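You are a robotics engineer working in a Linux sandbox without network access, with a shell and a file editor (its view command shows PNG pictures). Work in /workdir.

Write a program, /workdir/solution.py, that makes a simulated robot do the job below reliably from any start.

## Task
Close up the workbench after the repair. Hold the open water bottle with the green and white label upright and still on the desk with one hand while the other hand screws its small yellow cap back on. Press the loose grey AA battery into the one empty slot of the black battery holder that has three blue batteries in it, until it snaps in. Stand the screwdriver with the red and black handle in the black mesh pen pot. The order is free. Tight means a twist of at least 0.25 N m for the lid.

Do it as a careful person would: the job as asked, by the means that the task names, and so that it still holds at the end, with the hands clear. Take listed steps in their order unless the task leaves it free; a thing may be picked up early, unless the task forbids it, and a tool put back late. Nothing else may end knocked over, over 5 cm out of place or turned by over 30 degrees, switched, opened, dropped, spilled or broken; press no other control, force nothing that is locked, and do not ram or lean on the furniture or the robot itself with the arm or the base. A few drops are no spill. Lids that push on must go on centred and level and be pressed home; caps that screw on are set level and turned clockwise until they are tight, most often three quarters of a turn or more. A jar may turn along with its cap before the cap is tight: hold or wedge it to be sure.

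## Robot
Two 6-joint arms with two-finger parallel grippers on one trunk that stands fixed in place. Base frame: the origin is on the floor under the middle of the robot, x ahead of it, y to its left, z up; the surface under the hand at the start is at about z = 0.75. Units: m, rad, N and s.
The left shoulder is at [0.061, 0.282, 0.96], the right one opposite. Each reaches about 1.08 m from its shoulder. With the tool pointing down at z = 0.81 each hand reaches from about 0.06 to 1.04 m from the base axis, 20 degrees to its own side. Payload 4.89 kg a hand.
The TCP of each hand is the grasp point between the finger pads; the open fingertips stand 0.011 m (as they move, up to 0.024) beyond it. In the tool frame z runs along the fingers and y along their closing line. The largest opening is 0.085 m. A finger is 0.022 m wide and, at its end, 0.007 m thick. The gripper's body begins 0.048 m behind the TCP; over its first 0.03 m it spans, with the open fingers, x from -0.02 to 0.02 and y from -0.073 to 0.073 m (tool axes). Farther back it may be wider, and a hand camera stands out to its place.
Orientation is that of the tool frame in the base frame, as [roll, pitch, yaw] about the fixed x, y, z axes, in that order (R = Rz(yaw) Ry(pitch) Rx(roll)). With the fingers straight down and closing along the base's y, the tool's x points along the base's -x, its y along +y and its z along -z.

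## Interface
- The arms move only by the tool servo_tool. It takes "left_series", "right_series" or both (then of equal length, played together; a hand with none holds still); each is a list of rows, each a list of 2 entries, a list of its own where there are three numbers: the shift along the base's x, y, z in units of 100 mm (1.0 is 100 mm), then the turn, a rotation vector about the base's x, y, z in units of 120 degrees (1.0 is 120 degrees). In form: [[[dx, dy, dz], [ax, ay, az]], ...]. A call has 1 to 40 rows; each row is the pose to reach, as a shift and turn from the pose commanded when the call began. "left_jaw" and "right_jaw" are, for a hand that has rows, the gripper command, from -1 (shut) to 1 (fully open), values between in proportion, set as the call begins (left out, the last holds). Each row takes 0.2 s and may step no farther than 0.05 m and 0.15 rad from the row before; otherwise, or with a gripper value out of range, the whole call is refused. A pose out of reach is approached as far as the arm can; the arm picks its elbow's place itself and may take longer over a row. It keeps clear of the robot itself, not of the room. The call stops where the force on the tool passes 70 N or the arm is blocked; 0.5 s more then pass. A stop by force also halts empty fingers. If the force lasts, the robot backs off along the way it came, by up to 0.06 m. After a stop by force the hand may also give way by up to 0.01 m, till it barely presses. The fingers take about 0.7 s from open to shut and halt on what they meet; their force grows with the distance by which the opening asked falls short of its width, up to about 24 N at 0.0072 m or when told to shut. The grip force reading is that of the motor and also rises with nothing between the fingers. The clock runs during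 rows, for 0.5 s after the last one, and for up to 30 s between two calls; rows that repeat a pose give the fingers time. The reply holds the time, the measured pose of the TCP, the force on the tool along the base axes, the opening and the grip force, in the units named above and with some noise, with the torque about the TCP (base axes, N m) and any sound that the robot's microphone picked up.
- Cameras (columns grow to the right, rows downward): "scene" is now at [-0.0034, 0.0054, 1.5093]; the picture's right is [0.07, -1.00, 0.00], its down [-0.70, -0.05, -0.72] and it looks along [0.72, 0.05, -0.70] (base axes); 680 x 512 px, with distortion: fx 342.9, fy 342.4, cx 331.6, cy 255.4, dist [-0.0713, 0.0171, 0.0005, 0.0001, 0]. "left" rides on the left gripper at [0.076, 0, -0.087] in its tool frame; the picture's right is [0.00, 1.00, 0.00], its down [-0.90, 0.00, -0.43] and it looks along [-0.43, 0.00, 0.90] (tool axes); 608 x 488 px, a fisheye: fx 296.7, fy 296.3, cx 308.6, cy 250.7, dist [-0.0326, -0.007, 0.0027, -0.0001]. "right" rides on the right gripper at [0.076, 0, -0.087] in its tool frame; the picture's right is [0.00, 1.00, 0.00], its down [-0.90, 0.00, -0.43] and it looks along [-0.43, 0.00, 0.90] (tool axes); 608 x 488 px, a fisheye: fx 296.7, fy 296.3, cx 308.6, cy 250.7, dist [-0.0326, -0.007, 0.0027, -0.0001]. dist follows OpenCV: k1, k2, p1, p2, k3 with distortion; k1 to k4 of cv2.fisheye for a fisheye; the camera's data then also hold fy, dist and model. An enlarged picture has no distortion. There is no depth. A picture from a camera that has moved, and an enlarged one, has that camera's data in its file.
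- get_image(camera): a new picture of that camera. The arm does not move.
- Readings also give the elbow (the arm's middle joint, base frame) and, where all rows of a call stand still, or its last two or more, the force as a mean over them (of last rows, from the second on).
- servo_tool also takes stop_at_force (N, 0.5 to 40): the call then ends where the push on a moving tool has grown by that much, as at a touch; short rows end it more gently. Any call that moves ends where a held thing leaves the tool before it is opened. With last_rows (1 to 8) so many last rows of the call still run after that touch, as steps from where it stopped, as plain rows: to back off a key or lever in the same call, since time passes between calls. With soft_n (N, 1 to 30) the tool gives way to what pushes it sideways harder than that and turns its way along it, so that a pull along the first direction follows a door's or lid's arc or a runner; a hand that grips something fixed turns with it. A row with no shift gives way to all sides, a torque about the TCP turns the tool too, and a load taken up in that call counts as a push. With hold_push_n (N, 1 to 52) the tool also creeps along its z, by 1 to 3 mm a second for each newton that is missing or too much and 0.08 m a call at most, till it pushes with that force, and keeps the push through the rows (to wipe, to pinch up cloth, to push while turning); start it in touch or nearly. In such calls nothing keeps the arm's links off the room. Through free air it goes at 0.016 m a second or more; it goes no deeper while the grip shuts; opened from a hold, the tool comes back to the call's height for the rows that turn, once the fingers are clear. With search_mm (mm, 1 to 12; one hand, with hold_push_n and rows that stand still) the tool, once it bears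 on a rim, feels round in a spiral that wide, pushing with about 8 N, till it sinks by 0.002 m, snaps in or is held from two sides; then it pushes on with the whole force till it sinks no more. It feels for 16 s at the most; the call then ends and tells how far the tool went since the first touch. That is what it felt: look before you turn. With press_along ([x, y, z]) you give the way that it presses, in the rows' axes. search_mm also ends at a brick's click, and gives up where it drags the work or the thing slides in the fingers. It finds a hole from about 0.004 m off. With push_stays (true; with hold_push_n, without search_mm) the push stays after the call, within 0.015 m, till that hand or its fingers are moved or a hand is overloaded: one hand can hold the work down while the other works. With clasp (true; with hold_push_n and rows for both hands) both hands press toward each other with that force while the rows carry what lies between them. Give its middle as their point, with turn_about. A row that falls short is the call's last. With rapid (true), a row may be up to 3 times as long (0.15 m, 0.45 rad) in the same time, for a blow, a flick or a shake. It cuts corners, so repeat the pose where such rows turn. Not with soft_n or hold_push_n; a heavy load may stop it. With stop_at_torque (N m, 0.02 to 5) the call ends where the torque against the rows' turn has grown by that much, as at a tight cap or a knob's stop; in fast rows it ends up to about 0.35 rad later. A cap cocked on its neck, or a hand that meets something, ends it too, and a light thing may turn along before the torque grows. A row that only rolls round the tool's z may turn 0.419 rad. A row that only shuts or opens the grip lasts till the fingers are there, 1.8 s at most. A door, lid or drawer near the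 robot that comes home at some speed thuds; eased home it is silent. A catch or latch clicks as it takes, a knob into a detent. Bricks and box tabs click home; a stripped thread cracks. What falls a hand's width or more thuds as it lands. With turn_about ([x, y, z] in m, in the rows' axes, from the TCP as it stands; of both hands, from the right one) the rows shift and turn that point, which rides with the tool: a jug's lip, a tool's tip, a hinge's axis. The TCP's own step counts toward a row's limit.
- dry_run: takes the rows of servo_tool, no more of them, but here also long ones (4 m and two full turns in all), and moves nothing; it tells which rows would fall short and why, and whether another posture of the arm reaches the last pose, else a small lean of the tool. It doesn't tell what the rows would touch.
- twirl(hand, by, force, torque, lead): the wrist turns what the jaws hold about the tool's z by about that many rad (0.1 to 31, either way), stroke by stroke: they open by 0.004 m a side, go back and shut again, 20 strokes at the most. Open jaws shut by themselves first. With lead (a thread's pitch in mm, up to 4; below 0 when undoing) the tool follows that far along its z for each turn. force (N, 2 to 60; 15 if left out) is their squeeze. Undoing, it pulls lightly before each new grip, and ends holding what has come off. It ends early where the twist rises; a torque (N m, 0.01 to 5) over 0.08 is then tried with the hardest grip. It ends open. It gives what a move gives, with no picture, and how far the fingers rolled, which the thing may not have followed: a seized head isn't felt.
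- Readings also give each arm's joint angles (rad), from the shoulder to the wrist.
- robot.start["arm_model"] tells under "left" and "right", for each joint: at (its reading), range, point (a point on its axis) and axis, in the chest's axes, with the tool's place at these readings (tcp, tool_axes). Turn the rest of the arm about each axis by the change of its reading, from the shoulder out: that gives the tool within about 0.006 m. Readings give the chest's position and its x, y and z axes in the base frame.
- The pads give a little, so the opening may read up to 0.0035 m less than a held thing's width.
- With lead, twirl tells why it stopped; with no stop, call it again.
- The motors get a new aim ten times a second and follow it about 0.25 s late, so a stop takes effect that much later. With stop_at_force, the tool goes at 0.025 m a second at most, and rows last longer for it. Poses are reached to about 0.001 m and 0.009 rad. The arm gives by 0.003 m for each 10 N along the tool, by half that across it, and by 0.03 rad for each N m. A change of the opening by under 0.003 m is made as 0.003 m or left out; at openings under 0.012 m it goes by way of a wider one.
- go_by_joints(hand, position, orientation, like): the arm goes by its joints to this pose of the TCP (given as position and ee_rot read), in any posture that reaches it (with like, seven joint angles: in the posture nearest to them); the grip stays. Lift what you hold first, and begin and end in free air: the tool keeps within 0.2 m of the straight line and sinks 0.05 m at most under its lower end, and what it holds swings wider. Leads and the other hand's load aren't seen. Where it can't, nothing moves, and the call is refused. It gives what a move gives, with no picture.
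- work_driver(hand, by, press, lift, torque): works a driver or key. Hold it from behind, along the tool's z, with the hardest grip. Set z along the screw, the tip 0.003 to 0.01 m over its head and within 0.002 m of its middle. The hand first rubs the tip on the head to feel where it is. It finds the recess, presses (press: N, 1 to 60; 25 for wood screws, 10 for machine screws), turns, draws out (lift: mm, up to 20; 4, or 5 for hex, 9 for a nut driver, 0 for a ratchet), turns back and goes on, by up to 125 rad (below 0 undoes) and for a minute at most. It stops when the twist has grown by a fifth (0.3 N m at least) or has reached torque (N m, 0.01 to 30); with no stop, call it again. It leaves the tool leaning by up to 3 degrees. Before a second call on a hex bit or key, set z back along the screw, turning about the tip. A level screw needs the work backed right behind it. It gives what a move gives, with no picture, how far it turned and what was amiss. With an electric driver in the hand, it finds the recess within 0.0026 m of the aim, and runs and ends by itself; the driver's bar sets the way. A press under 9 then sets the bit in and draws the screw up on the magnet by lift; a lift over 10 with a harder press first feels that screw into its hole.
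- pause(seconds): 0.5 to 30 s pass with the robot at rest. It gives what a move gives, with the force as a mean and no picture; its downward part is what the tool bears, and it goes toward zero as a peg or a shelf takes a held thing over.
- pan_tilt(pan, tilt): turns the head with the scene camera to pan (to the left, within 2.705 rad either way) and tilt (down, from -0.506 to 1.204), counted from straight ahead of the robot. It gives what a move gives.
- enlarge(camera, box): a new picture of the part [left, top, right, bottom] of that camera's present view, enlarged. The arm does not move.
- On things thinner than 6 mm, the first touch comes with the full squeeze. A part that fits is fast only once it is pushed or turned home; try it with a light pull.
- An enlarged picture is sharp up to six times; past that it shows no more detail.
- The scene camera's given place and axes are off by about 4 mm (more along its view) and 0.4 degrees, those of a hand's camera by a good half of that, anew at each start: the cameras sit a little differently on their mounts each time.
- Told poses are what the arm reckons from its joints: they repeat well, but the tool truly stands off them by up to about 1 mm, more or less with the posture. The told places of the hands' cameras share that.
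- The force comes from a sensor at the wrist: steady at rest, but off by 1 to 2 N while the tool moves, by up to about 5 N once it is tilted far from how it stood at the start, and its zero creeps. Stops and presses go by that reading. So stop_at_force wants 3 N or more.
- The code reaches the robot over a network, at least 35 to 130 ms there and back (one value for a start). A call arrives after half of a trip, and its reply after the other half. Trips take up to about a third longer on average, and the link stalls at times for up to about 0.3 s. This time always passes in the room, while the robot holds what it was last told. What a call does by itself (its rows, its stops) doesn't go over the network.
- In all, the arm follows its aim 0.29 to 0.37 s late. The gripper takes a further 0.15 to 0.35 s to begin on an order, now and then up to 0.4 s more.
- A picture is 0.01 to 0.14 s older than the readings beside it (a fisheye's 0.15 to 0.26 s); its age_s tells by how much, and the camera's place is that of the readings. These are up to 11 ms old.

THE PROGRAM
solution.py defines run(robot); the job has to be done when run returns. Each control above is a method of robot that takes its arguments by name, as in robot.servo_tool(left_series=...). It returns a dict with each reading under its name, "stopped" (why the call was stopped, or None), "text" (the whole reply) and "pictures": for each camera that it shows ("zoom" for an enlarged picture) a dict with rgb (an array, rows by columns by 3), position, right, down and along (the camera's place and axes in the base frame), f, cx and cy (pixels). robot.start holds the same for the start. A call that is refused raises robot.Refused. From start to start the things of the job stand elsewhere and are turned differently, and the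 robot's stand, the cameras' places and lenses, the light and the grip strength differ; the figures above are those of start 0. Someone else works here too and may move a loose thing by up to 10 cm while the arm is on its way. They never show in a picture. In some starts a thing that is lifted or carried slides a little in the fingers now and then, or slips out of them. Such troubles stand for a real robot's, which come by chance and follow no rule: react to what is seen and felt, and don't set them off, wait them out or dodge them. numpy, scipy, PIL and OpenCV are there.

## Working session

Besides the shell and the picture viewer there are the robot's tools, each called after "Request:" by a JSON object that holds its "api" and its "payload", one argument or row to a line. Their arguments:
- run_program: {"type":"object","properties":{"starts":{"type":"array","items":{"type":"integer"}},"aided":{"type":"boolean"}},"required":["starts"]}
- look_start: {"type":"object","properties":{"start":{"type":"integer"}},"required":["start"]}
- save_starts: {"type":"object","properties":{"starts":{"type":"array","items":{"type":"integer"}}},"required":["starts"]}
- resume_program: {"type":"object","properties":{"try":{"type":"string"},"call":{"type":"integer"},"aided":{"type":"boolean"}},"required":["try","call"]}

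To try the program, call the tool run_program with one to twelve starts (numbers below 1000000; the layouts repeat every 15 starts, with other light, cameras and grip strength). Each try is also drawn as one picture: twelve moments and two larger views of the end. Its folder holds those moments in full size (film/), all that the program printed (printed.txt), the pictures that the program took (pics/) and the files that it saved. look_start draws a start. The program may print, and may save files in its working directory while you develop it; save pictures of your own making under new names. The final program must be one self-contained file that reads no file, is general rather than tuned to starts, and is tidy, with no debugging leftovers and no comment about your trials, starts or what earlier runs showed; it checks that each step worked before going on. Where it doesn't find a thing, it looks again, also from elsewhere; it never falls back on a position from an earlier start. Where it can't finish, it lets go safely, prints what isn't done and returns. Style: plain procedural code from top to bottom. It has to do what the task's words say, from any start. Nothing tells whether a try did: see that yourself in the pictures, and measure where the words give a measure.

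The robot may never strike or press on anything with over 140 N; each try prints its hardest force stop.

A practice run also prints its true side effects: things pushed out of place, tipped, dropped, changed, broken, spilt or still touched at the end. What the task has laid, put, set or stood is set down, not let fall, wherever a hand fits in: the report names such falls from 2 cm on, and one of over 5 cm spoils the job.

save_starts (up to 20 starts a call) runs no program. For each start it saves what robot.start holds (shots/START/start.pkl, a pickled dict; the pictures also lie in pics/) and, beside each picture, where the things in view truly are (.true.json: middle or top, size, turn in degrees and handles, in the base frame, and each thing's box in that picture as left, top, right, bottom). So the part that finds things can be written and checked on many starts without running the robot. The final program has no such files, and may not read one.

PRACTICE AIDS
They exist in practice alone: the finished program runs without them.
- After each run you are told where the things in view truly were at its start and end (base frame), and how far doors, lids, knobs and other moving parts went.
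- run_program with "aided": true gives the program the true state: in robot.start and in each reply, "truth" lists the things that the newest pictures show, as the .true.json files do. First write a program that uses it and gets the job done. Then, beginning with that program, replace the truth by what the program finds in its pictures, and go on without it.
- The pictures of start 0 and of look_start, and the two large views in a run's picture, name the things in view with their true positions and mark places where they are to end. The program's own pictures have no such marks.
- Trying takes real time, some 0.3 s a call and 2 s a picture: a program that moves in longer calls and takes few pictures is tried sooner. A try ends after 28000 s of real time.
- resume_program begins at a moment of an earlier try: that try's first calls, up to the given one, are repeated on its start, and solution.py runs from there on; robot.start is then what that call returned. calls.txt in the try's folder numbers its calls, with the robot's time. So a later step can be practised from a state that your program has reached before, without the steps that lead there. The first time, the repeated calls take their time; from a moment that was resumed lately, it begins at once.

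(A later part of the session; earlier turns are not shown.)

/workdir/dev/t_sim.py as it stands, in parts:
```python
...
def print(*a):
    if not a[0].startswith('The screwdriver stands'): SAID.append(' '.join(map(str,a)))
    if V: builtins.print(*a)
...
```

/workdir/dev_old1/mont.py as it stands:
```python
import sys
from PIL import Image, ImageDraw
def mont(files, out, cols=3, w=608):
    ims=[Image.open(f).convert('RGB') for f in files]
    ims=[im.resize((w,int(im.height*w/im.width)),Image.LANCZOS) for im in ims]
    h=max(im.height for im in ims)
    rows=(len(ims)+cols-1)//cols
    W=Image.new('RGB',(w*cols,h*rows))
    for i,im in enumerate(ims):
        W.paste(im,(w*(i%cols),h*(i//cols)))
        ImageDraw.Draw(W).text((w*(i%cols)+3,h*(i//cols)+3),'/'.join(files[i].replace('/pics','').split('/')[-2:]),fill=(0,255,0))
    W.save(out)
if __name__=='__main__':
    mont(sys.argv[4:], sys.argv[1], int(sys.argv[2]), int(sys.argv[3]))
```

```bash
cd /workdir; cat dev/p4_jobs.py
```

```text
# ---------------------------------------------------------------- taking, carrying and putting down

WIDTH = {"cap": 2 * CAP_RADIUS, "battery": 2 * CELL_RADIUS, "screwdriver": 0.021}


def in_fingers(p, frame, thing):
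    """A thing's middle and axis in the tool's frame, once the fingers have centred it."""
    between = vec(1, 0, 1)
    return {"at": frame.T @ (thing["at"] - p) * between, "axis": unit(frame.T @ thing["axis"] * between)}


def carried(hand):
    """The middle and axis of what a hand carries, in the base frame."""
    p, frame = pose(hand)
    return {"at": p + frame @ held[hand]["at"], "axis": frame @ held[hand]["axis"]}


def pose_for(thing, at, axis, closing):
    """The tool's pose that brings a thing in the fingers to a place and axis, the fingers closing along a line."""
    closing, y = unit(closing - axis * (axis @ closing)), vec(0, 1, 0)
    frame = (np.column_stack([axis, closing, np.cross(axis, closing)])
             @ np.array([thing["axis"], y, np.cross(thing["axis"], y)]))
    return at - frame @ thing["at"], frame


def level_pose(thing, at, axis):
    """The same for a long thing that is to lie level, with the fingers pointing down."""
    both = [pose_for(thing, at, axis, sign * np.cross(UP, axis)) for sign in (1, -1)]
    return min(both, key=lambda place: place[1][2, 2])


def tip_height(p, frame, opening):
    """How high the lowest corner of the fingertips is over the desk."""
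    corner = 0.011 * abs(frame[2, 0]) + (opening / 2 + 0.007) * abs(frame[2, 1])
    return p[2] + finger_reach(opening) * frame[2, 2] - corner - state["desk"]


def tips(hand):
    return tip_height(*pose(hand), reading(hand, "opening"))


def holds(hand, name):
    return abs(reading(hand, "opening") - WIDTH[name]) < 0.005 and reading(hand, "grip_force") > 8


def close_view(hand, name, thing):
    p, frame = pose(hand)
    middle = thing["at"] + np.mean(WATCHED[name][:2]) * thing["axis"]
    return in_tool(hand_view(hand, p + frame @ middle, 0.04), p, frame)


def grip(hand, name, thing):
    """Shut the fingers on a thing and note how it looks between them."""
    set_jaw(hand, 0.0)
    require(holds(hand, name), f"the fingers missed the {name}")
    first = in_fingers(*pose(hand), thing)
    held[hand] = dict(first, name=name, first=first, view=close_view(hand, name, first))
    things.pop(name, None)


def follow(hand):
    """Make sure that a hand still has its thing, and measure how far that has slid since it was gripped."""
    name, first = held[hand]["name"], held[hand]["first"]
    require(holds(hand, name), f"the {name} slipped out")
    slide, agreement = slide_between(held[hand]["view"], close_view(hand, name, first), name, first)
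    require(agreement > 0.2, f"the {name} has shifted too far in the fingers")
    held[hand].update(at=slid(first["at"], slide), axis=turn(vec(0, 1, 0), slide[2]) @ first["axis"])


def let_go(hand, play_room):
    """Open the fingers, first barely so that the thing settles between them."""
    width = WIDTH[held.pop(hand)["name"]]
    set_jaw(hand, width + 0.004)
    set_jaw(hand, width + play_room)


def grasp_ways(name, axis):
    """Ways to come at a thing that lies with this axis: the camera's side, lean, roll and cost."""
    if name == "cap" and axis[2] < 0.5:  # only a steep lean lets the hand roll it over by a quarter turn
        sides = ANY_SIDE if axis[2] < -0.5 else [bearing(-axis), bearing(axis)]
        return [(side, lean, 0.0, 0.04 * (lean != 50 or heading(side) @ axis > 0.5))
                for side in sides for lean in (50, 0, 25, -20, 35)]
    if name == "cap":
        return [(side, lean, 0.0, 0.0005 * abs(lean)) for side in ANY_SIDE for lean in (0, 10, -10, 20, -20, 30)]
    if name == "battery":
        ways = [(bearing(sign * axis), lean, 0.008 * (sign > 0 or lean > 0) + 0.0003 * abs(lean))
                for sign in (-1, 1) for lean in (0, -12, 12, 30, 40, 50, 60)]
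        return [(side, lean, roll, cost + 0.2 * abs(roll)) for side, lean, cost in ways for roll in (0.0, 0.15, -0.15)]
    ways = [(bearing(axis), lean, 0.0004 * abs(40 - lean)) for lean in (40, 50, 30, 15, 0)]
    ways += [(bearing(-axis), lean, 0.0004 * (45 + lean)) for lean in (-25, -15, 0)]
    ways += [(bearing(-axis), lean, 0.1) for lean in (25, 45)]  # these serve only to lay it somewhere freer
    return [(side, lean, roll, cost + 0.08 * abs(roll))
            for side, lean, cost in ways for roll in (0, 0.2, -0.2, 0.35, -0.35)]


def grasp_poses(name, thing, side, lean, roll):
    """The pose that takes a thing with the fingertips just off the desk, and three that lead in from above."""
    frame = turn(heading(side), roll) @ tool_frame(side, np.radians(lean))
    point = thing["at"] - 0.050 * thing["axis"] * (name == "screwdriver")
    if name == "cap":
        point = point + frame[:, 0] * frame[2, 0] * (0.008 if abs(thing["axis"][2]) > 0.5 else -0.008)
    p = point - frame[:, 2] * (0.0025 + tip_height(point, frame, WIDTH[name]) / frame[2, 2])
    near = p - 0.04 * frame[:, 2]
    return [(p, frame), (near, frame), (near + 0.1 * UP, frame), (at_height(near, CLUTTER_HEIGHT + 0.05), frame)]


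def plan_grasp(hand, name):
    """The best grasp; for a thing right at the clutter, one that reaches as little over its edge as it can."""
    around, options = surroundings(hand, ignore=[name]), []
    for *way, cost in grasp_ways(name, things[name]["axis"]):
        poses = grasp_poses(name, things[name], *way)
        options.append((cost + wrist_cost(hand, *poses[0]), poses))
    for beyond in (0.05, 0.085, 0.13):
        around["back"] = max(state["back"], things[name]["at"][0] + beyond)
        worth, room, poses = choose(hand, options, WIDTH[name] + 0.02, around)
        if room > 0:
            break
    return worth - (around["back"] - state["back"]), room, poses


def pick_up(hand, name):
    """Take a thing off the desk, looking at it again on the way down, and lift it a little."""
    require(not held, "the hands are not free")
    set_jaw(hand, WIDTH[name] + 0.02)
    overlook(hand, name)
    if look_of(name, things[name]["axis"]) == "cap":
        things[name]["axis"] = -UP if shows_hollow(hand) else UP
    _, room, poses = plan_grasp(hand, name)
    require(room > 0, f"there is no room to take the {name}")
    travel(hand, *poses[-1])
    come_down(hand, poses[1])
    planned, wanted = things[name]["at"], in_fingers(*poses[0], things[name])
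    for back in (0.025, 0.015):
        require(sight(hand, name) and level_distance(things[name]["at"], planned) < 0.012, f"the {name} has moved")
        p, frame = pose_for(wanted, things[name]["at"], things[name]["axis"], poses[0][1][:, 1])
        settle(hand, p - back * frame[:, 2], frame)
    if feel_towards(hand, p, force=6.0, step=0.005):
        require(np.linalg.norm(pose(hand)[0] - p) < 0.005, f"the fingers met something beside the {name}")
        withdraw(hand, 0.002)
    grip(hand, name, things[name])
    move(hand, pose(hand)[0] + 0.025 * UP, step=0.008)
    follow(hand)


def plan_rest(hand):
    """The best way to lay what a hand carries on open desk, so that it can well be taken again; the cap top up."""
    name, here, closing = held[hand]["name"], carried(hand)["at"], pose(hand)[1][:, 1]
    around, options = surroundings(hand), []
    spots = [spot for spot in state["bare"] if gap_to_posts(np.array([[*spot, 0.0]]), around["posts"]) > 0.05]
    for spot in spots:
        for way in map(heading, np.radians(np.arange(0, 360, 45))):
            for axis in (UP, way, -UP) if name == "cap" else (way,):
                at = at_height(spot, MIDDLE_HEIGHT[look_of(name, axis)])
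                p, frame = level_pose(held[hand], at, way) if axis is way else pose_for(held[hand], at, axis, way)
                if frame[2, 2] < -0.3:
                    grasp = min(grasp_ways(name, axis), key=lambda grasp: grasp[3] - 0.001 * heading(grasp[0]) @ way)
                    again = grasp_poses(name, {"at": at, "axis": axis}, *grasp[:3])
                    poses = [(p, frame), *again, (p - 0.05 * frame[:, 2], frame), (p + 0.17 * UP, frame)]
                    cost = 0.02 * (1 - axis[2]) + 0.05 * level_distance(spot, here) - 0.001 * frame[:, 1] @ closing
                    options.append((cost + wrist_cost(hand, p, frame), poses))
    return choose(hand, options, WIDTH[name] + 0.02, around)


def put_down(hand):
    name = held[hand]["name"]
    _, room, poses = plan_rest(hand)
    require(room > 0, f"there is no room to put the {name} down")
    p, frame = poses[0]
    travel(hand, p + 0.04 * UP, frame)
    touched = feel_towards(hand, p - 0.015 * UP)
    laid = carried(hand)
    if not touched or pose(hand)[0][2] - p[2] > 0.012:
        state["bare"] = [spot for spot in state["bare"] if level_distance(spot, laid["at"]) > 0.1]
        require(False, "the desk was not felt where it should be")
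    axis = np.round(laid["axis"][2]) * UP if abs(laid["axis"][2]) > 0.7 else heading(bearing(laid["axis"]))
    things[name] = {"at": at_height(laid["at"], MIDDLE_HEIGHT[look_of(name, axis)]), "axis": axis}
    let_go(hand, 0.016)
    withdraw(hand, 0.05)


def touch_top(hand, spot, height, frame):
    """Come down with the fingers shut on a top that should be about this high; gives its height."""
    set_jaw(hand, 0.0)
    p = at_height(spot, height + finger_reach(0.0))
    settle(hand, p + 0.012 * UP, frame)
    feel_towards(hand, p - 0.012 * UP, step=0.001)
    return tips(hand)


# ---------------------------------------------------------------- the bottle's cap

LOOSE_CAP_TOP = BOTTLE_HEIGHT + CAP_HEIGHT / 2
TIGHT = 0.34  # N m at the wrist: the twist asked for, and a margin


def take_cap(hand):
    """Take the cap top up. One that lies otherwise is first rolled over on the desk, by whichever hand can do it."""
    taker = hand
    for _ in range(8):
        pick_up(taker, "cap")
        before = carried(taker)["axis"][2]
        if before > 0.9 and taker == hand:
            return
        put_down(taker)
        after = things["cap"]["axis"][2]
        if after < before + 0.5 or after > 0.9 and taker != hand:
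            go_home(taker)
            taker = OTHER[taker]
    require(False, "the cap would not lie top up")


def plan_hold(hand):
    """The best way to take the bottle from the side, under the hand that will turn the cap."""
    bottle, options = things["bottle"]["at"], []
    turning = [body_balls(OTHER[hand], at_height(bottle, BOTTLE_HEIGHT + 0.015), tool_frame(side), 0.04)
               for side in np.radians(np.arange(0, 360, 45))]
    turning = np.vstack([balls[4:23] for balls in turning] + [turning[0]])
    for side in np.radians(np.arange(0, 360, 10)):
        for dip in np.radians([14, 21, 28]):
            for camera_up in (False, True):
                frame = tool_frame(side, np.pi / 2 - dip) * (1 if camera_up else vec(-1, -1, 1))
                p = at_height(bottle, 0.11) - 0.003 * heading(side)
                poses = [(p - back * heading(side), frame) for back in (0.0, 0.04, 0.075)]
                poses.append((poses[-1][0] + 0.12 * UP, frame))
                gap = gap_between(body_balls(hand, p, frame, FULL_OPENING), turning)
                if gap > 0.004:
                    cost = wrist_cost(hand, p, frame) + 0.005 * dip * (1 + camera_up) + max(0.025 - gap, 0)
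                    options.append((cost, poses))
    return choose(hand, options, FULL_OPENING, surroundings(hand, ignore=["bottle", "cap"], alone=True))


def plan_turning(hand, alone=False):
    """The best way for a hand to stand upright over the bottle."""
    options = []
    for frame in map(tool_frame, ANY_SIDE):
        poses = [(at_height(things["bottle"]["at"], BOTTLE_HEIGHT + up), frame) for up in (0.02, 0.085)]
        options.append((wrist_cost(hand, *poses[0]), poses))
    return choose(hand, options, WIDTH["cap"] + 0.016, surroundings(hand, ["bottle"], alone))


def hold_bottle(hand):
    """Close a hand round the bottle while the other hand's camera watches that it stays where it was."""
    require(sight(OTHER[hand], "bottle"), "the bottle is no longer there")
    _, room, poses = plan_hold(hand)
    require(room > 0, "there is no room to hold the bottle")
    watch(OTHER[hand], "bottle", poses)
    set_jaw(hand, FULL_OPENING)
    travel(hand, *poses[3])
    require(not has_moved(OTHER[hand], "bottle"), "the bottle has moved")
    come_down(hand, poses[2])
    require(not has_moved(OTHER[hand], "bottle"), "the bottle has moved")
    state["steady"] = hand
    require(not feel_towards(hand, poses[0][0], step=0.005), "the hand met something beside the bottle")
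    settle(hand, *poses[0])
    set_jaw(hand, 2 * BOTTLE_RADIUS + 0.003)
    require(set_jaw(hand, 2 * BOTTLE_RADIUS - 0.011) > 2 * BOTTLE_RADIUS - 0.008, "the fingers missed the bottle")


def let_go_of_bottle():
    hand, state["steady"] = state["steady"], None
    set_jaw(hand, max(2 * BOTTLE_RADIUS + 0.003, reading(hand, "opening")))
    set_jaw(hand, FULL_OPENING)
    p, frame = pose(hand)
    move(hand, p - 0.075 * heading(bearing(frame[:, 2])), step=0.01)


def over_neck(hand):
    """Bring the hand upright over the held bottle and place the neck exactly."""
    _, room, poses = plan_turning(hand)
    require(room > 0, "there is no room over the bottle")
    travel(hand, *poses[1])
    require(sight(hand, "bottle"), "the bottle's neck was not seen")
    return at_height(things["bottle"]["at"], BOTTLE_HEIGHT), poses[1][1]


def set_cap_on(hand):
    """Set the cap level on the neck, feeling round for it if it comes down on the rim."""
    for _ in range(3):
        neck, upright = over_neck(hand)
        for up in (0.025, 0.012):
            follow(hand)
            p, frame = pose_for(held[hand], neck, UP, upright[:, 1])
            settle(hand, p + up * UP, frame)
        require(feel_towards(hand, p - 0.007 * UP, step=0.001), "the bottle's neck was not felt")
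        if carried(hand)["at"][2] - neck[2] > 0.003:
            hold_still(hand, hold_push_n=6, search_mm=5, press_along=[0, 0, -1])
        if carried(hand)["at"][2] - neck[2] < 0.003:
            let_go(hand, 0.012)
            loose.remove("cap")
            move(hand, pose(hand)[0] + 0.035 * UP)
            return neck, upright
        move(hand, pose(hand)[0] + 0.03 * UP, step=0.008)
    require(False, "the cap would not sit on the neck")


def straddle_cap(hand, neck):
    """From a touch on the cap's top, open the fingers and lower them to its sides."""
    frame = tool_frame(bearing(pose(hand)[1][:, 0]))
    top = tips(hand)
    move(hand, pose(hand)[0] + 0.004 * UP)
    set_jaw(hand, WIDTH["cap"] + 0.012)
    settle(hand, at_height(neck, top - 0.0105 + finger_reach(WIDTH["cap"])), frame)


def tighten(hand):
    """Turn the cap on by small steps till the wrist feels that it is tight; gives the twist that it reached."""
    rest = reading(hand, "torque")[2]
    set_jaw(hand, 0.0)
    for _ in range(30):
        if reading(hand, "torque")[2] - rest >= TIGHT:
            break
        p, frame = pose(hand)
        play(hand, [(p, turn(UP, -0.012) @ frame)] * 3)
    return reading(hand, "torque")[2] - rest


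def screw_cap_down(hand, neck, frame):
    """Screw the cap tight and check that it went down the thread; one that did not is taken off again."""
    before = touch_top(hand, neck, LOOSE_CAP_TOP, frame)
    if before < LOOSE_CAP_TOP - 0.008:
        loose.append("cap")
        require(False, "the cap is not on the bottle")
    straddle_cap(hand, neck)
    for _ in range(3):
        command("twirl", hand=hand, by=7.0, force=12, torque=0.08, lead=3.0)
        twist = tighten(hand)
        set_jaw(hand, WIDTH["cap"] + 0.012)
        if twist >= TIGHT:
            break
    withdraw(hand, 0.025)
    after = touch_top(hand, neck, LOOSE_CAP_TOP, tool_frame(bearing(pose(hand)[1][:, 0])))
    if twist >= TIGHT and (before - after > 0.0015 or after < LOOSE_CAP_TOP - 0.002):
        print(f"The cap went {1000 * (before - after):.1f} mm down its thread and took a twist of {twist:.2f} N m.")
        return withdraw(hand, 0.05)
    straddle_cap(hand, neck)
    command("twirl", hand=hand, by=-9.0, force=20, lead=-3.0)
    grip(hand, "cap", {"at": pose(hand)[0] - (finger_reach(WIDTH["cap"]) - 0.004) * UP, "axis": UP})
    if feel_towards(hand, pose(hand)[0] + 0.02 * UP, force=6.0):
        let_go(hand, 0.012)
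    else:
        loose.append("cap")
    require(False, "the cap did not screw down")


def cap_bottle():
    require("bottle" in things, "the bottle was not found")
    worth = {hand: min(plan_hold(hand)[0], plan_turning(OTHER[hand], alone=True)[0]) for hand in HANDS}
    steady = "left" if worth["left"] > worth["right"] - 0.008 else "right"
    hand = OTHER[steady]
    if "cap" in loose:
        take_cap(hand)
    overlook(hand, "bottle")
    hold_bottle(steady)
    screw_cap_down(hand, *(set_cap_on(hand) if "cap" in loose else over_neck(hand)))


# ---------------------------------------------------------------- the battery

CELL_TOP = 0.019  # where the fingertips meet the batteries that are home in the holder


def take_battery(hand):
    """Take the battery with the fingers upright and its minus end toward the camera; else lay it down to try anew."""
    other_end = 1.0
    for _ in range(4):
        pick_up(hand, "battery")
        upright = pose(hand)[1][2, 0] < 0.1
        if upright:
            battery = carried(hand)
            near = np.sign(held[hand]["axis"][0])
            end = battery["at"] + near * battery["axis"] * CELL_LENGTH / 2
            rim = rim_darkness(hand_view(hand, end, 0.02), end, near * battery["axis"])
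            minus = rim > min(0.25, other_end + 0.08)
            for record in (held[hand], held[hand]["first"]):
                record["axis"] = record["axis"] * (-near if minus else near)
            if minus:
                return
            other_end = rim
        put_down(hand)
    require(False, "the battery's ends could not be told apart")


def lay_in_slot(hand):
    """Lower the battery into the slot, shifting it lengthwise if it comes down on an end wall."""
    overlook(hand, "holder", [bearing(-things["holder"]["axis"])])
    for shift in (0.0, 0.0025, -0.0025, 0.0):
        follow(hand)
        slot = things["holder"]
        move(hand, *level_pose(held[hand], at_height(slot["at"], 0.07) + 0.035 * slot["axis"], slot["axis"]))
        require(sight(hand, "holder") and level_distance(things["holder"]["at"], slot["at"]) < 0.012,
                "the holder has moved")
        slot = things["holder"]
        for height in (0.045, 0.034):
            follow(hand)
            p, frame = level_pose(held[hand], at_height(slot["at"], height) + shift * slot["axis"], slot["axis"])
            settle(hand, p, frame)
        require(feel_towards(hand, p - 0.022 * UP, step=0.001), "the holder was not felt")
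        if min(tips(hand) - CELL_TOP, carried(hand)["at"][2] - state["desk"] - 0.0235) < 0.0018:
            break
    move(hand, pose(hand)[0] + 0.001 * UP)
    let_go(hand, 0.008)
    loose.remove("battery")
    move(hand, pose(hand)[0] + 0.03 * UP)


def press_home(hand):
    """Press the battery till it snaps in; one that lies askew is taken out again."""
    slot = things["holder"]
    frame = tool_frame(bearing(-slot["axis"]))
    top, snapped = touch_top(hand, slot["at"], CELL_TOP + 0.005, frame), False
    for force in (16, 26, 36):
        if CELL_TOP + 0.002 < top < CELL_TOP + 0.008:
            snapped |= "snap" in hold_still(hand, 10, hold_push_n=force)["text"]
            top = tips(hand)
    withdraw(hand, 0.03)
    if abs(top - CELL_TOP) <= 0.002:
        print("The battery " + "snapped in and " * snapped + "lies level with the others.")
        return
    loose.append("battery")
    require(top > CELL_TOP, "the battery is not in the slot")
    set_jaw(hand, WIDTH["battery"] + 0.016)
    feel_towards(hand, at_height(slot["at"], CELL_TOP + finger_reach(WIDTH["battery"])), step=0.001)
    withdraw(hand, 0.0015)
    grip(hand, "battery", {"at": at_height(slot["at"], top - CELL_RADIUS), "axis": slot["axis"]})
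    require(False, "the battery lay askew in the slot")


def fit_battery():
    if "holder" not in things:
        find_holder()
    hand = "left" if things["holder"]["at"][1] > 0 else "right"
    if "battery" in loose:
        take_battery(hand)
        lay_in_slot(hand)
    else:
        look_down(hand, things["holder"]["at"], [bearing(-things["holder"]["axis"])])
    press_home(hand)


# ---------------------------------------------------------------- the screwdriver


def plan_pot(hand, thing):
    """The best way to lower a screwdriver, held like this, tip first and leaning a little into the pot."""
    floor, options = at_height(things["pot"]["at"], 0.004), []
    rim = np.array([[floor[0], floor[1], POT_RADIUS, POT_HEIGHT]])
    for side in np.radians(np.arange(0, 360, 45)):
        axis = -(UP * np.cos(0.22) + heading(side) * np.sin(0.22))
        for closing in map(heading, ANY_SIDE):
            p, frame = pose_for(thing, floor - axis * DRIVER_LENGTH / 2, axis, closing)
            poses = [(p + shift, frame) for shift in (0, -0.015 * UP, 0.06 * UP, -0.05 * frame[:, 2], 0.125 * UP)]
            if gap_to_posts(hand_balls(p, frame, 0.045), rim) > 0.004:
                options.append((wrist_cost(hand, p, frame) + 0.01 * (1 + frame[2, 2]), poses))
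    return choose(hand, options, 0.045, surroundings(hand, ignore=["screwdriver", "pot"]))


def screwdriver_worth(hand):
    """How well a hand could both take the screwdriver and stand it in the pot; taking it counts for more."""
    worth, _, poses = plan_grasp(hand, "screwdriver")
    return min(worth, max(plan_pot(hand, in_fingers(*poses[0], things["screwdriver"]))[0], -0.5))


def red_over_pot(hand):
    """Whether the hand's camera sees the screwdriver's red handle over the pot's rim."""
    middle = at_height(things["pot"]["at"], POT_HEIGHT)
    view = hand_view(hand, middle, 0.07)
    red = [level_map(view, colours(view)["red"], middle, 55, 0.001, height)
           for height in np.arange(0.085, 0.125, 0.004)]
    return np.nan_to_num(red).max() > 0.5


def stand_screwdriver():
    require("screwdriver" in things and "pot" in things, "the screwdriver or the pot was not found")
    hand = "left" if screwdriver_worth("left") > screwdriver_worth("right") + 0.005 else "right"
    pick_up(hand, "screwdriver")
    watch(hand, "pot")
    require(sight(hand, "pot"), "the pot is no longer there")
    follow(hand)
    _, room, poses = plan_pot(hand, held[hand])
    require(room > 0, "there is no room at the pot")
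    watch(OTHER[hand], "pot", poses)
    travel(hand, *poses[-1])
    p, frame = poses[0]
    middle, axis = p + frame @ held[hand]["at"], frame @ held[hand]["axis"]
    follow(hand)
    p, frame = pose_for(held[hand], middle, axis, frame[:, 1])
    settle(hand, p + 0.12 * UP, frame)
    require(not has_moved(OTHER[hand], "pot"), "the pot has moved")
    check_neighbours(hand, (p, frame))
    touched = feel_towards(hand, p - 0.015 * UP, step=0.005)
    require(touched and pose(hand)[0][2] - p[2] < 0.012, "the screwdriver did not reach the pot's floor")
    require(not has_moved(OTHER[hand], "pot", by=0.02), "the pot has moved")
    let_go(hand, 0.025)
    state["potted"] = True
    withdraw(hand, 0.06)
    require(red_over_pot(hand) or red_over_pot(OTHER[hand]), "the screwdriver was not seen in the pot")
    loose.remove("screwdriver")
    print("The screwdriver stands in the pot.")


# ---------------------------------------------------------------- the whole job


def clear_hand(hand):
    """Let go of the bottle or put down what the hand still carries, and take the hand out of the way."""
    if hand == state["steady"]:
        let_go_of_bottle()
        return go_home(hand)
    if hand in held and not holds(hand, held[hand]["name"]):
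        del held[hand]
    if hand not in held and reading(hand, "opening") > 0.003 and reading(hand, "grip_force") > 8:
        set_jaw(hand, reading(hand, "opening") + 0.012)
    p, frame = pose(hand)
    if p[2] < state["desk"] + 0.26 and frame[2, 2] < -0.1:
        from_wrist = 0.242 * frame[:, 2] * vec(1, 1, 0)
        move(hand, in_reach(hand, p - from_wrist, 0.28) + from_wrist, step=0.015)
    if hand in held:
        put_down(hand)
    go_home(hand)


def clear_hands():
    """Clear both hands, the one at the bottle last, and each once more if it was hindered."""
    waiting = sorted(HANDS, key=lambda hand: hand == state["steady"])
    for hand in waiting * 2:
        try:
            if hand in waiting:
                clear_hand(hand)
                waiting.remove(hand)
        except (RuntimeError, state["robot"].Refused) as trouble:
            print(f"While clearing the hands: {trouble}.")


def run(robot):
    state.update(robot=robot, reading=robot.start, desk=0.75, back=0.45, steady=None, potted=False, reported=[],
                 barred={hand: [] for hand in HANDS}, mount={hand: np.zeros(6) for hand in HANDS},
                 cast={camera: np.zeros(2) for camera in HANDS + ("scene",)})
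    things.clear()
    held.clear()
    loose[:] = ["bottle", "pot", "cap", "battery", "screwdriver"]
    jobs = [("find the things", survey), ("cap the bottle", cap_bottle), ("fit the battery", fit_battery),
            ("stand the screwdriver in the pot", stand_screwdriver)]
    tries, upset = dict.fromkeys([words for words, _ in jobs], 0), False
    clear_hands()
    while jobs and tries[jobs[0][0]] < 5:
        words, job = jobs.pop(0)
        tries[words] += 1
        try:
            if upset and job is not survey:
                search_further(best_finds(strip_tour(0.15, (0.0,)), loose))
            job()
            upset = False
        except (RuntimeError, ValueError, robot.Refused) as trouble:
            print(f"Could not yet {words}: {trouble}.")
            jobs.insert(0 if job is survey else len(jobs), (words, job))
            upset = True
        clear_hands()
    for words, _ in jobs:
        print(f"Not done: {words}.")
```

```bash
cd /workdir; ls runs/033_start143/pics/*.png | sed 's/.*\///' | tr '\n' ' '; cat dev/mont.py
```

```text
000_left.png 000_right.png 000_scene.png 005_zoom.png 008_zoom.png 012_zoom.png 014_zoom.png 018_zoom.png 021_zoom.png 024_zoom.png 027_zoom.png 031_zoom.png 034_zoom.png 037_zoom.png 045_zoom.png 046_zoom.png 050_zoom.png 055_zoom.png 059_zoom.png 063_zoom.png 069_zoom.png 070_zoom.png 074_zoom.png 079_zoom.png 081_zoom.png 084_zoom.png 085_zoom.png 091_zoom.png 093_zoom.png 099_zoom.png 104_zoom.png 110_zoom.png 111_zoom.png 120_zoom.png 121_zoom.png 124_zoom.png 163_zoom.png 167_zoom.png 178_zoom.png 182_zoom.png 186_zoom.png 188_zoom.png 189_zoom.png 193_zoom.png 194_zoom.png 202_zoom.png 204_zoom.png 206_zoom.png 210_zoom.png 212_zoom.png 215_zoom.png 219_zoom.png 221_zoom.png 223_zoom.png 225_zoom.png 227_zoom.png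 229_zoom.png 232_zoom.png 236_zoom.png 238_zoom.png 242_zoom.png 245_zoom.png 247_zoom.png 250_zoom.png 253_zoom.png 255_zoom.png 257_zoom.png 262_zoom.png 272_zoom.png 277_zoom.png 283_zoom.png 285_zoom.png 287_zoom.png 288_zoom.png 293_zoom.png 295_zoom.png 296_zoom.png 298_zoom.png 300_zoom.png 301_zoom.png 305_zoom.png 315_zoom.png 317_zoom.png 319_zoom.png 323_zoom.png 325_zoom.png 328_zoom.png 331_zoom.png 333_zoom.png 335_zoom.png 337_zoom.png 339_zoom.png 341_zoom.png 344_zoom.png 348_zoom.png 350_zoom.png 353_zoom.png 358_zoom.png 359_zoom.png 360_zoom.png 364_zoom.png 366_zoom.png 368_zoom.png 372_zoom.png 374_zoom.png 377_zoom.png 380_zoom.png 382_zoom.png 384_zoom.png 386_zoom.png 388_zoom.png 390_zoom.png 392_zoom.png 397_zoom.png 399_zoom.png 402_zoom.png 406_zoom.png 407_zoom.png 408_zoom.png 413_zoom.png 415_zoom.png 417_zoom.png 421_zoom.png 423_zoom.png 425_zoom.png 428_zoom.png 430_zoom.png 432_zoom.png 435_zoom.png 437_zoom.png 439_zoom.png 441_zoom.png 445_zoom.png 447_zoom.png 450_zoom.png 455_zoom.png 456_zoom.png 457_zoom.png import sys, glob, cv2, numpy as np
# mont.py size cols run:n,n,n ...
size, cols = int(sys.argv[1]), int(sys.argv[2]); ims=[]
for a in sys.argv[3:]:
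    run, ns = a.split(':')
    for n in ns.split(','):
        f = glob.glob('/workdir/runs/%s/v%03d_*.png' % (run, int(n)))[0]
        im = cv2.resize(cv2.imread(f), (size, size), interpolation=cv2.INTER_AREA)
        cv2.putText(im, run[-8:]+':'+n, (3, 14), 0, 0.45, (255, 255, 255), 1); ims.append(im)
while len(ims) % cols: ims.append(ims[0]*0)
cv2.imwrite('/tmp/w/a.png', np.vstack([np.hstack(ims[i:i+cols]) for i in range(0, len(ims), cols)]))
```

```bash
cd /workdir; cat > /tmp/w/mp.py <<'EOF'
import sys, glob, cv2, numpy as np
size, cols, run = int(sys.argv[1]), int(sys.argv[2]), sys.argv[3]; ims=[]
for n in sys.argv[4].split(','):
    f = glob.glob('/workdir/runs/%s/pics/%03d_*.png' % (run, int(n)))[0]
    im = cv2.resize(cv2.imread(f), (size, size), interpolation=cv2.INTER_AREA)
    cv2.putText(im, n, (3, 14), 0, 0.5, (255, 255, 255), 1); ims.append(im)
while len(ims) % cols: ims.append(ims[0]*0)
cv2.imwrite('/tmp/w/a.png', np.vstack([np.hstack(ims[i:i+cols]) for i in range(0, len(ims), cols)]))
EOF
python /tmp/w/mp.py 320 4 033_start143 163,167,178,182,186,188,189,193,194,202,204,206
```

```text
(no output)
```

View /tmp/w/a.png

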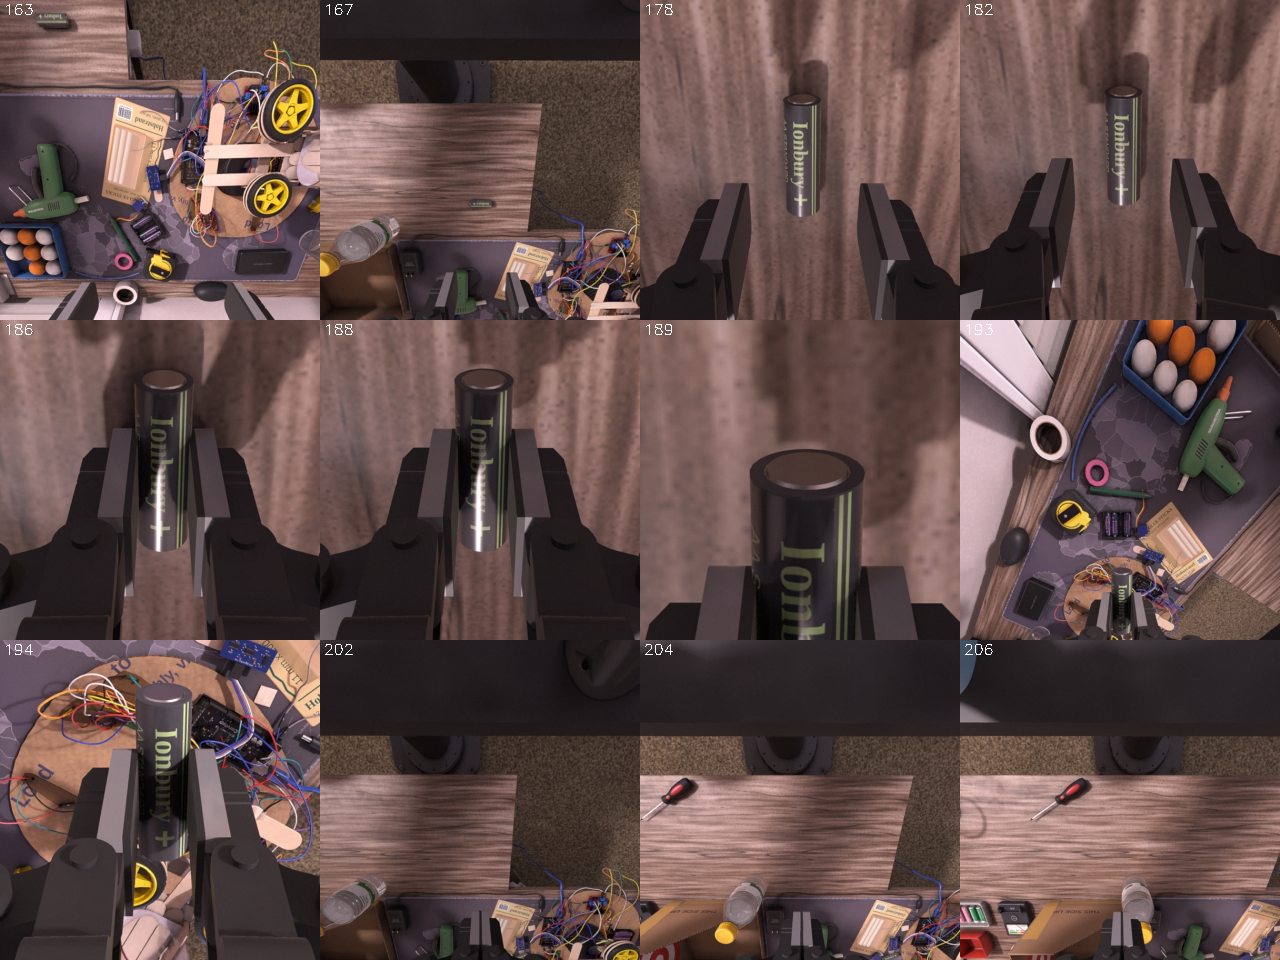

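```bash
cd /workdir; cat > solution.py <<'EOF'
import numpy as np
def run(robot):
    r = robot.start
    print(r["text"][:1500])
    r = robot.get_image(camera="left")
    for t in r.get("truth", []):
        if "batter" in str(t.get("name", "")) or "holder" in str(t.get("name", "")):
            print(t)
    r = robot.enlarge(camera="left", box=[150, 60, 460, 370])
    r = robot.get_image(camera="scene")
    for t in r.get("truth", []):
        if "batter" in str(t.get("name", "")) or "holder" in str(t.get("name", "")):
            print(t)
EOF
cat dev/p3_see.py
```

```text
# ---------------------------------------------------------------- finding things in a picture

WOOD = vec(0.27, -0.10)  # the desk's red and blue against its green, as logarithms


def ramp(values, zero, one):
    return np.clip((values - zero) / (one - zero), 0, 1)


def light_and_hue(view, blur):
    """The logarithms of a picture's green, and of its red and blue against that, less the camera's cast."""
    logs = np.log(cv2.GaussianBlur(view["rgb"].astype(np.float32), (0, 0), blur) + 6)
    return logs[..., 1], logs[..., ::2] - logs[..., 1:2] - np.float32(state["cast"][view["camera"]])


def desk_grid():
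    return level_grid(vec(0.5, 0.0, 0.0), 350, 0.002, 0.0)


def grain_hues(view):
    """The hue at each point of the desk's grid that shows streaks along the desk, as wood does; else NaN."""
    grid = desk_grid()
    light = sample(view, light_and_hue(view, 0.8)[0], grid)
    across, along = [np.nan_to_num(cv2.Sobel(light, -1, *way)) ** 2 for way in ((1, 0), (0, 1))]
    streaks = cv2.GaussianBlur((across - along) / (across + along + 0.002), (0, 0), 5)
    hue = light_and_hue(view, 3)[1]
    return np.dstack([np.where(streaks > 0.3, sample(view, hue[..., k].copy(), grid), np.nan) for k in (0, 1)])


def balance(views):
    """Take a camera's colour cast from the bare wood in its pictures."""
    hues, wood = np.vstack([grain_hues(view)[::3, ::3].reshape(-1, 2) for view in views]), WOOD
    for radius in (0.2, 0.14, 0.10, 0.08, 0.06):
        wood = np.median(np.vstack([wood, hues[np.linalg.norm(hues - wood, axis=1) < radius]]), axis=0)
    state["cast"][views[0]["camera"]] += wood - WOOD


def colours(view):
    """Maps of how much each pixel has of the colours that tell the things apart."""
    if "colours" not in view:
        light, hue = light_and_hue(view, 0.8)
        a, b = hue[..., 0], hue[..., 1]
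        green = ramp(-(a + b) / 2, -0.05, 0.08) * ramp(a, 0.28, 0.16)
        plain = ramp(a, 0.5, 0.4) * ramp(b, -0.36, -0.26) * ramp(b, 0.2, 0.12)
        view["colours"] = {
            "yellow": ramp(b, -0.3, -0.65) * ramp(a, 0.65, 0.5) * ramp(a, -0.2, -0.05),
            "tinged": ramp(b, -0.12, -0.5) * ramp(a, 0.65, 0.5) * ramp(a, -0.2, -0.05),
            "red": ramp(a, 0.5, 0.8) * ramp(b, -0.45, -0.25),
            "blue": ramp(b, -0.1, 0.4) * ramp(a, 0.9, 0.7),
            "green": green, "plain": plain,
            "pale": np.maximum(plain * ramp(a - b, 0.4, 0.25), green),
            "grey": np.maximum(ramp(a - b, 0.6, 0.0), 0.8 * green),
            "dark": ramp(light, 5.5, 1.8)}
    return view["colours"]


def ring(inner, outer):
    return lambda u, v, slant: np.minimum(np.hypot(u, v) - inner, outer - np.hypot(u, v))


def boxes(*limits):
    return lambda u, v, slant: np.max([np.min([u - u0, u1 - u, v - v0, v1 - v], axis=0)
                                       for u0, u1, v0, v1 in limits], axis=0)


def round_wheel(inner, outer):
    """A band between two distances from the outline that the cap has on its side, seen at a slant."""
    def shape(u, v, slant):
        w = np.linspace(-16, 16, 17)[:, None, None]
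        out = np.maximum(abs(u - slant[0] * w) - 6.5, np.hypot(v - slant[1] * w, w) - 16).min(axis=0)
        return np.minimum(out - inner, outer - out)
    return shape


def stripes(half_length, half_width, *middles):
    return [(-half_length, half_length, v - half_width, v + half_width) for v in middles]


# What each thing looks like, in mm along its axis (u) and to the left of it (v). Each mark is
# a colour, a height over the desk, where it is, where it is not, and the least contrast that counts.
# The holder's middle is its empty slot, and its axis points to that slot's plus end.
# The "wheel" is the cap on its side, and the "hollow" is what the cap shows when it is upside down.
BLUE_CELLS = (14.9, -14.9, -29.8)
END_WALLS = [(25.5, 28, -36, 21), (-28, -25.5, -36, 21)]
MARKS = {
    "cap": [("yellow", 7, ring(-9, 17.5), ring(19, 28), 0.3), ("plain", 3, ring(23, 34), ring(-9, 14), 0.3)],
    "wheel": [("yellow", 16, round_wheel(-30, 0), round_wheel(1.5, 5), 0.3),
              ("plain", 16, round_wheel(6, 16), round_wheel(-30, -2), 0.3)],
    "hollow": [("dark", 13, ring(10.5, 13), ring(14, 15.4), 0.03)],
    "bottle": [("tinged", 200, ring(13.3, 16), ring(17.5, 24), 0.15),
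               ("tinged", 200, ring(13.3, 16), ring(-9, 8), 0.15), ("pale", 90, ring(-9, 30), None, 0.2)],
    "capped": [("yellow", 210, ring(-9, 17), ring(19, 26), 0.3), ("pale", 90, ring(24, 30), None, 0.2)],
    "pot": [("grey", 4, ring(-9, 38), ring(42, 48), 0.1), ("dark", 96, ring(38.3, 40.5), ring(42, 45), 0.025),
            ("pale", 4, ring(-9, 36), None, 0.2)],
    "screwdriver": [("red", 15, boxes((-55, -22, -6, 6)),
                     boxes((-85, -60, -9, 9), (-18, -15, -9, 9), (-2, 20, -9, 9)), 0.1),
                    ("dark", 10, boxes((-70, -15, -9.5, 9.5), (-15, 4, -7, 7)),
                     boxes((-70, 4, 12, 17), (-70, 4, -17, -12), (-83, -73, -9, 9), (6, 16, -9, 9)), 0.05),
                    ("grey", 9, boxes((8, 70, -1.5, 1.5)), boxes((8, 70, 3, 6), (8, 70, -6, -3)), 0.06),
                    ("grey", 9, boxes((8, 22, -1.5, 1.5)), boxes((-87, -76, -1.5, 1.5)), 0.03)],
    "battery": [("green", 11, boxes(*stripes(24, 7, 0)), boxes(*stripes(34, 3, 12, -12)), 0.05),
                ("grey", 7, boxes(*stripes(24, 7.2, 0)), boxes(*stripes(24, 2.7, 10.3, -10.3)), 0.08),
                ("grey", 13, boxes((14, 24.5, -4, 4), (-24.5, -14, -4, 4)),
                 boxes((24.5, 32, -4, 4), (-32, -24.5, -4, 4)), 0.08),
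                ("plain", 0, ring(30, 40), None, 0.2)],
    "holder": [("dark", 16, boxes(*stripes(23, 7, 0)), boxes(*stripes(24, 4.5, *BLUE_CELLS)), 0.04),
               ("dark", 14, boxes(*stripes(24, 1.2, 22.4, 7.4, -7.4, -22.4, -37.2)),
                boxes(*stripes(24, 4.5, *BLUE_CELLS)), 0.04),
               ("dark", 17, boxes(*END_WALLS), boxes(*stripes(24, 4.5, *BLUE_CELLS)), 0.04),
               ("blue", 16, boxes(*stripes(24.5, 6.5, *BLUE_CELLS)), boxes(*stripes(23, 6, 0), *END_WALLS), 0.08)]}
SPAN = {"cap": 0.035, "wheel": 0.04, "hollow": 0.016, "bottle": 0.031, "capped": 0.031, "pot": 0.049,
        "screwdriver": 0.087, "battery": 0.041, "holder": 0.05}
TURNS = {"wheel": 180, "screwdriver": 360, "battery": 180, "holder": 360}
LEAST_FIT = {"cap": 0.55, "wheel": 0.65, "hollow": 0.35, "bottle": 0.18, "capped": 0.42, "pot": 0.2,
             "screwdriver": 0.25, "battery": 0.25, "holder": 0.19}
MIDDLE_HEIGHT = {"cap": CAP_HEIGHT / 2, "wheel": CAP_RADIUS, "bottle": 0.2, "capped": 0.2, "pot": 0.05,
                 "screwdriver": HANDLE_RADIUS, "battery": CELL_RADIUS, "holder": 0.01}


def mean_and_spread(flat, area):
    kernel = (area / area.sum()).astype(np.float32)
    mean = cv2.filter2D(flat, -1, kernel)
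    return mean, np.maximum(cv2.filter2D(flat ** 2, -1, kernel) - mean ** 2, 0)


def matches(view, look, middle, reach, pitch, angles, count=1):
    """The best fits (0 to 1) of a thing's marks within reach of a point, each with its place and angle."""
    cells, border = int(reach / pitch), int(SPAN[look] / pitch) + 1
    flats = [level_map(view, colours(view)[colour], middle, cells + border, pitch, height / 1000)
             for colour, height, *_ in MARKS[look]]
    allowed = cv2.blur(np.isfinite(flats[0]).astype(np.float32), (border + 1, border + 1)) > 0.99
    if look != "holder":
        allowed &= level_grid(middle, cells + border, pitch, 0.0)[..., 0] < state["back"] + 0.025
    flats = np.nan_to_num(flats)
    xs, ys = np.meshgrid(*[np.arange(-border, border + 1) * pitch * 1000] * 2)
    fits = np.array([allowed] * len(angles), np.float32)
    for fit, angle in zip(fits, angles):
        u, v = xs * np.cos(angle) + ys * np.sin(angle), ys * np.cos(angle) - xs * np.sin(angle)
        slant = turn(UP, -angle) @ (view["eye"] - middle) / (view["eye"] - middle)[2]
        for flat, (_, _, inside, outside, least) in zip(flats, MARKS[look]):
            (high, spread), (low, other) = [mean_and_spread(flat, ramp(shape(u, v, slant), -500 * pitch, 500 * pitch))
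                                            if shape else (0, 0) for shape in (inside, outside)]
            fit *= np.maximum(high - low, 0) / np.sqrt((high - low) ** 2 + 2 * (spread + other) + least ** 2)
    fits = fits[:, border:-border, border:-border]
    best, found = fits.max(axis=0), []
    for _ in range(count):
        _, peak, _, (column, row) = cv2.minMaxLoc(best)
        at = middle + pitch * vec(column - cells, row - cells, 0)
        found.append((peak, at, angles[fits[:, row, column].argmax()]))
        cv2.circle(best, (column, row), int(0.02 / pitch), 0, -1)
    return found


def look_of(name, axis):
    """The marks by which a thing that lies with this axis is known."""
    if name == "cap" and abs(axis[2]) < 0.5:
        return "wheel"
    return "capped" if name == "bottle" and "cap" not in loose else name


def detect(view, name, middle, reach, look=None):
    """The best find of a thing within reach of a point: how sure it is (1 is enough), and its place and axis."""
    if look is None:
        looks = sorted({look_of(name, axis) for axis in (UP, heading(0.0))})
        return max((detect(view, name, middle, reach, look) for look in looks), key=lambda find: find[0])
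    turns, angles = look in TURNS, -np.radians(np.arange(0, TURNS.get(look, 1), 10))
    found = matches(view, look, middle, reach, 0.0022 if turns else 0.0015, angles, 4)
    if look == "wheel":
        found = matches(view, look, found[0][1], 0.008, 0.0015, angles)
    for pitch, spread in ((0.001, 2.5), (0.0004, 0.8)):
        swings = np.radians(spread * np.arange(-2 * turns, 2 * turns + 1))
        found = [max((matches(view, look, at, 4.5 * pitch, pitch, angle + swings)[0]
                      for fit, at, angle in found if fit >= 0.3 * found[0][0]), key=lambda find: find[0])]
    fit, at, angle = found[0]
    axis = heading(angle) if turns else UP
    if name in ("cap", "battery") and name in things and axis @ things[name]["axis"] < 0:
        axis = -axis
    return fit / LEAST_FIT[look], {"at": at_height(at, MIDDLE_HEIGHT[look]), "axis": axis}
```

Request:
{"api": "resume_program", "payload": {
  "try": "033_start143",
  "call": 164,
  "aided": true
}}

```text
start 143: the program ran to its end; ended at 384 s after 3 calls; force stops 0; side effects: none; picture: runs/034_start143/film.png
truly, at the start (base frame, m): water bottle middle [0.476, -0.056, 0.856], turned 179.0 degrees; spare holder's second slot middle [0.772, 0.323, 0.76], turned 122.0 degrees; cross-head screwdriver middle [0.277, -0.225, 0.759], turned 120.0 degrees; pen pot middle [0.285, -0.492, 0.799], turned -74.0 degrees; target box middle [0.633, -0.17, 0.851], turned -90.0 degrees; hot glue stick middle [0.618, 0.262, 0.763], turned -16.0 degrees; hot glue stick middle [0.621, 0.273, 0.763], turned -16.0 degrees; glue gun middle [0.675, 0.095, 0.771], turned -78.0 degrees; hot glue stick middle [0.624, 0.285, 0.763], turned -16.0 degrees; adapter cord middle [0.505, 0.184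, 0.752]; opened glue stick pack middle [0.625, 0.299, 0.76], turned -106.0 degrees; jumper wire middle [0.565, 0.441, 0.83]; test button middle [0.566, -0.385, 0.771], slid to -0.0 (shut 0.0, open 0.002); jumper wire middle [0.596, 0.34, 0.762]; servo lead middle [0.75, 0.271, 0.768]; jumper wire middle [0.557, 0.457, 0.833]
truly, at the end (base frame, m): water bottle middle [0.475, -0.056, 0.856], turned -175.0 degrees; spare holder's second slot middle [0.772, 0.323, 0.76], turned 121.0 degrees; cross-head screwdriver middle [0.277, -0.225, 0.759], turned 120.0 degrees; pen pot middle [0.285, -0.492, 0.799], turned -74.0 degrees; AA battery middle [0.719, 0.351, 0.761], turned 119.0 degrees; AA battery middle [0.759, 0.315, 0.762], turned -59.0 degrees; AA battery middle [0.785, 0.331, 0.762], turned -59.0 degrees; AA battery middle [0.798, 0.338, 0.762], turned 121.0 degrees; spare battery holder middle [0.779, 0.327, 0.761], turned -59.0 degrees; desk mat middle [0.726, 0.356, 0.751], turned -90.0 degrees; wired servo with a white horn middle [0.717, 0.31, 0.76], turned 43.0 degrees; servo lead middle [0.751, 0.273, 0.768]; string of hot glue middle [0.694, 0.366, 0.753], turned -90.0 degrees; servo lead middle [0.75, 0.271, 0.768]; tape measure lock middle [0.842, 0.384, 0.773], slid to 0.0 (shut 0.0, open 0.008); tape measure hook middle [0.849, 0.326, 0.773], slid to -0.0 (shut 0.0, open 0.058)
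truly, parts that move: test button slides from 0 (shut) to 2 (open) mm: -0 at the start, -0 to -0 on the way, -0 at the end; near flywheel turns from 0 (shut) to 360 (open) degrees: -0 at the start, -0 to -0 on the way, -0 at the end; launcher turret turns from 0 (shut) to 30 (open) degrees: 0 at the start, 0 to 0 on the way, 0 at the end; far flywheel turns from 0 (shut) to 360 (open) degrees: -0 at the start, -0 to -0 on the way, -0 at the end; tape measure hook slides from 0 (shut) to 58 (open) mm: -0 at the start, -0 to -0 on the way, -0 at the end; tape measure lock slides from 0 (shut) to 8 (open) mm: 0 at the start, 0 to 0 on the way, 0 at the end
_opening: 0.0
left_grip_force: 24.0
left_joint angles: [-0.096, 0.637, 0.0, 1.489, 2.119, 1.576, 2.016]
left_elbow: [0.3121, 0.4369, 1.3019]
right_position: [0.4398, -0.4601, 1.1501]
right_ee_rot: [-3.14, 0.0, 3.133]
right_force: [-0.1, -0.8, 1.6]
right_torque: [0.11, -0.02, 0.01]
right_opening: 0.0
right_grip_force: 16.2
right_joint angles: [-0.463, -0.319, 0.0, 1.817, 1.497, 1.573, -0.456]
right_elbow: [-0.0558, -0.3541, 1.3639]
left joints allow a turn about the tool's z of: [5.061, -1.047]
chest position: [0.0001, -0.0002, 0.9599]
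chest axes: [[1.0, 0.0, 0.0001], [0.0, 1.0, 0.0], [-0.0001, 0.0, 1.0]]
head pan, tilt: [-0.077, 0.808]
heard: thud
stopped in row 14 (left hand): the held thing left the tool; the commanded pose is now the measured one
{'name': "spare holder's second slot", 'centre': [0.772, 0.323, 0.76], 'size': [0.055, 0.013, 0.012], 'yaw': 121.0, 'tilt': 0, 'foot_top_z': [0.754, 0.766]}
{'name': 'AA battery', 'centre': [0.719, 0.351, 0.761], 'size': [0.05, 0.015, 0.014], 'yaw': 119.0, 'tilt': 140, 'foot_top_z': [0.75, 0.773]}
{'name': 'AA battery', 'centre': [0.759, 0.315, 0.762], 'size': [0.05, 0.015, 0.014], 'yaw': -59.0, 'tilt': 0, 'foot_top_z': [0.755, 0.77]}
{'name': 'AA battery', 'centre': [0.785, 0.331, 0.762], 'size': [0.05, 0.015, 0.014], 'yaw': -59.0, 'tilt': 0, 'foot_top_z': [0.755, 0.77]}
{'name': 'AA battery', 'centre': [0.798, 0.338, 0.762], 'size': [0.05, 0.015, 0.014], 'yaw': 121.0, 'tilt': 0, 'foot_top_z': [0.755, 0.77]}
{'name': 'spare battery holder', 'centre': [0.779, 0.327, 0.761], 'size': [0.061, 0.064, 0.017], 'yaw': -59.0, 'tilt': 0, 'foot_top_z': [0.753, 0.77]}
{'name': "spare holder's second slot", 'centre': [0.772, 0.323, 0.76], 'size': [0.055, 0.013, 0.012], 'yaw': 121.0, 'tilt': 0, 'foot_top_z': [0.754, 0.766]}
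{'name': 'AA battery', 'centre': [0.719, 0.351, 0.761], 'size': [0.05, 0.015, 0.014], 'yaw': 119.0, 'tilt': 140, 'foot_top_z': [0.75, 0.773]}
{'name': 'AA battery', 'centre': [0.759, 0.315, 0.762], 'size': [0.05, 0.015, 0.014], 'yaw': -59.0, 'tilt': 0, 'foot_top_z': [0.755, 0.77]}
{'name': 'AA battery', 'centre': [0.785, 0.331, 0.762], 'size': [0.05, 0.015, 0.014], 'yaw': -59.0, 'tilt': 0, 'foot_top_z': [0.755, 0.77]}
{'name': 'AA battery', 'centre': [0.798, 0.338, 0.762], 'size': [0.05, 0.015, 0.014], 'yaw': 121.0, 'tilt': 0, 'foot_top_z': [0.755, 0.77]}
{'name': 'spare battery holder', 'centre': [0.779, 0.327, 0.761], 'size': [0.061, 0.064, 0.017], 'yaw': -59.0, 'tilt': 0, 'foot_top_z': [0.753, 0.77]}
```

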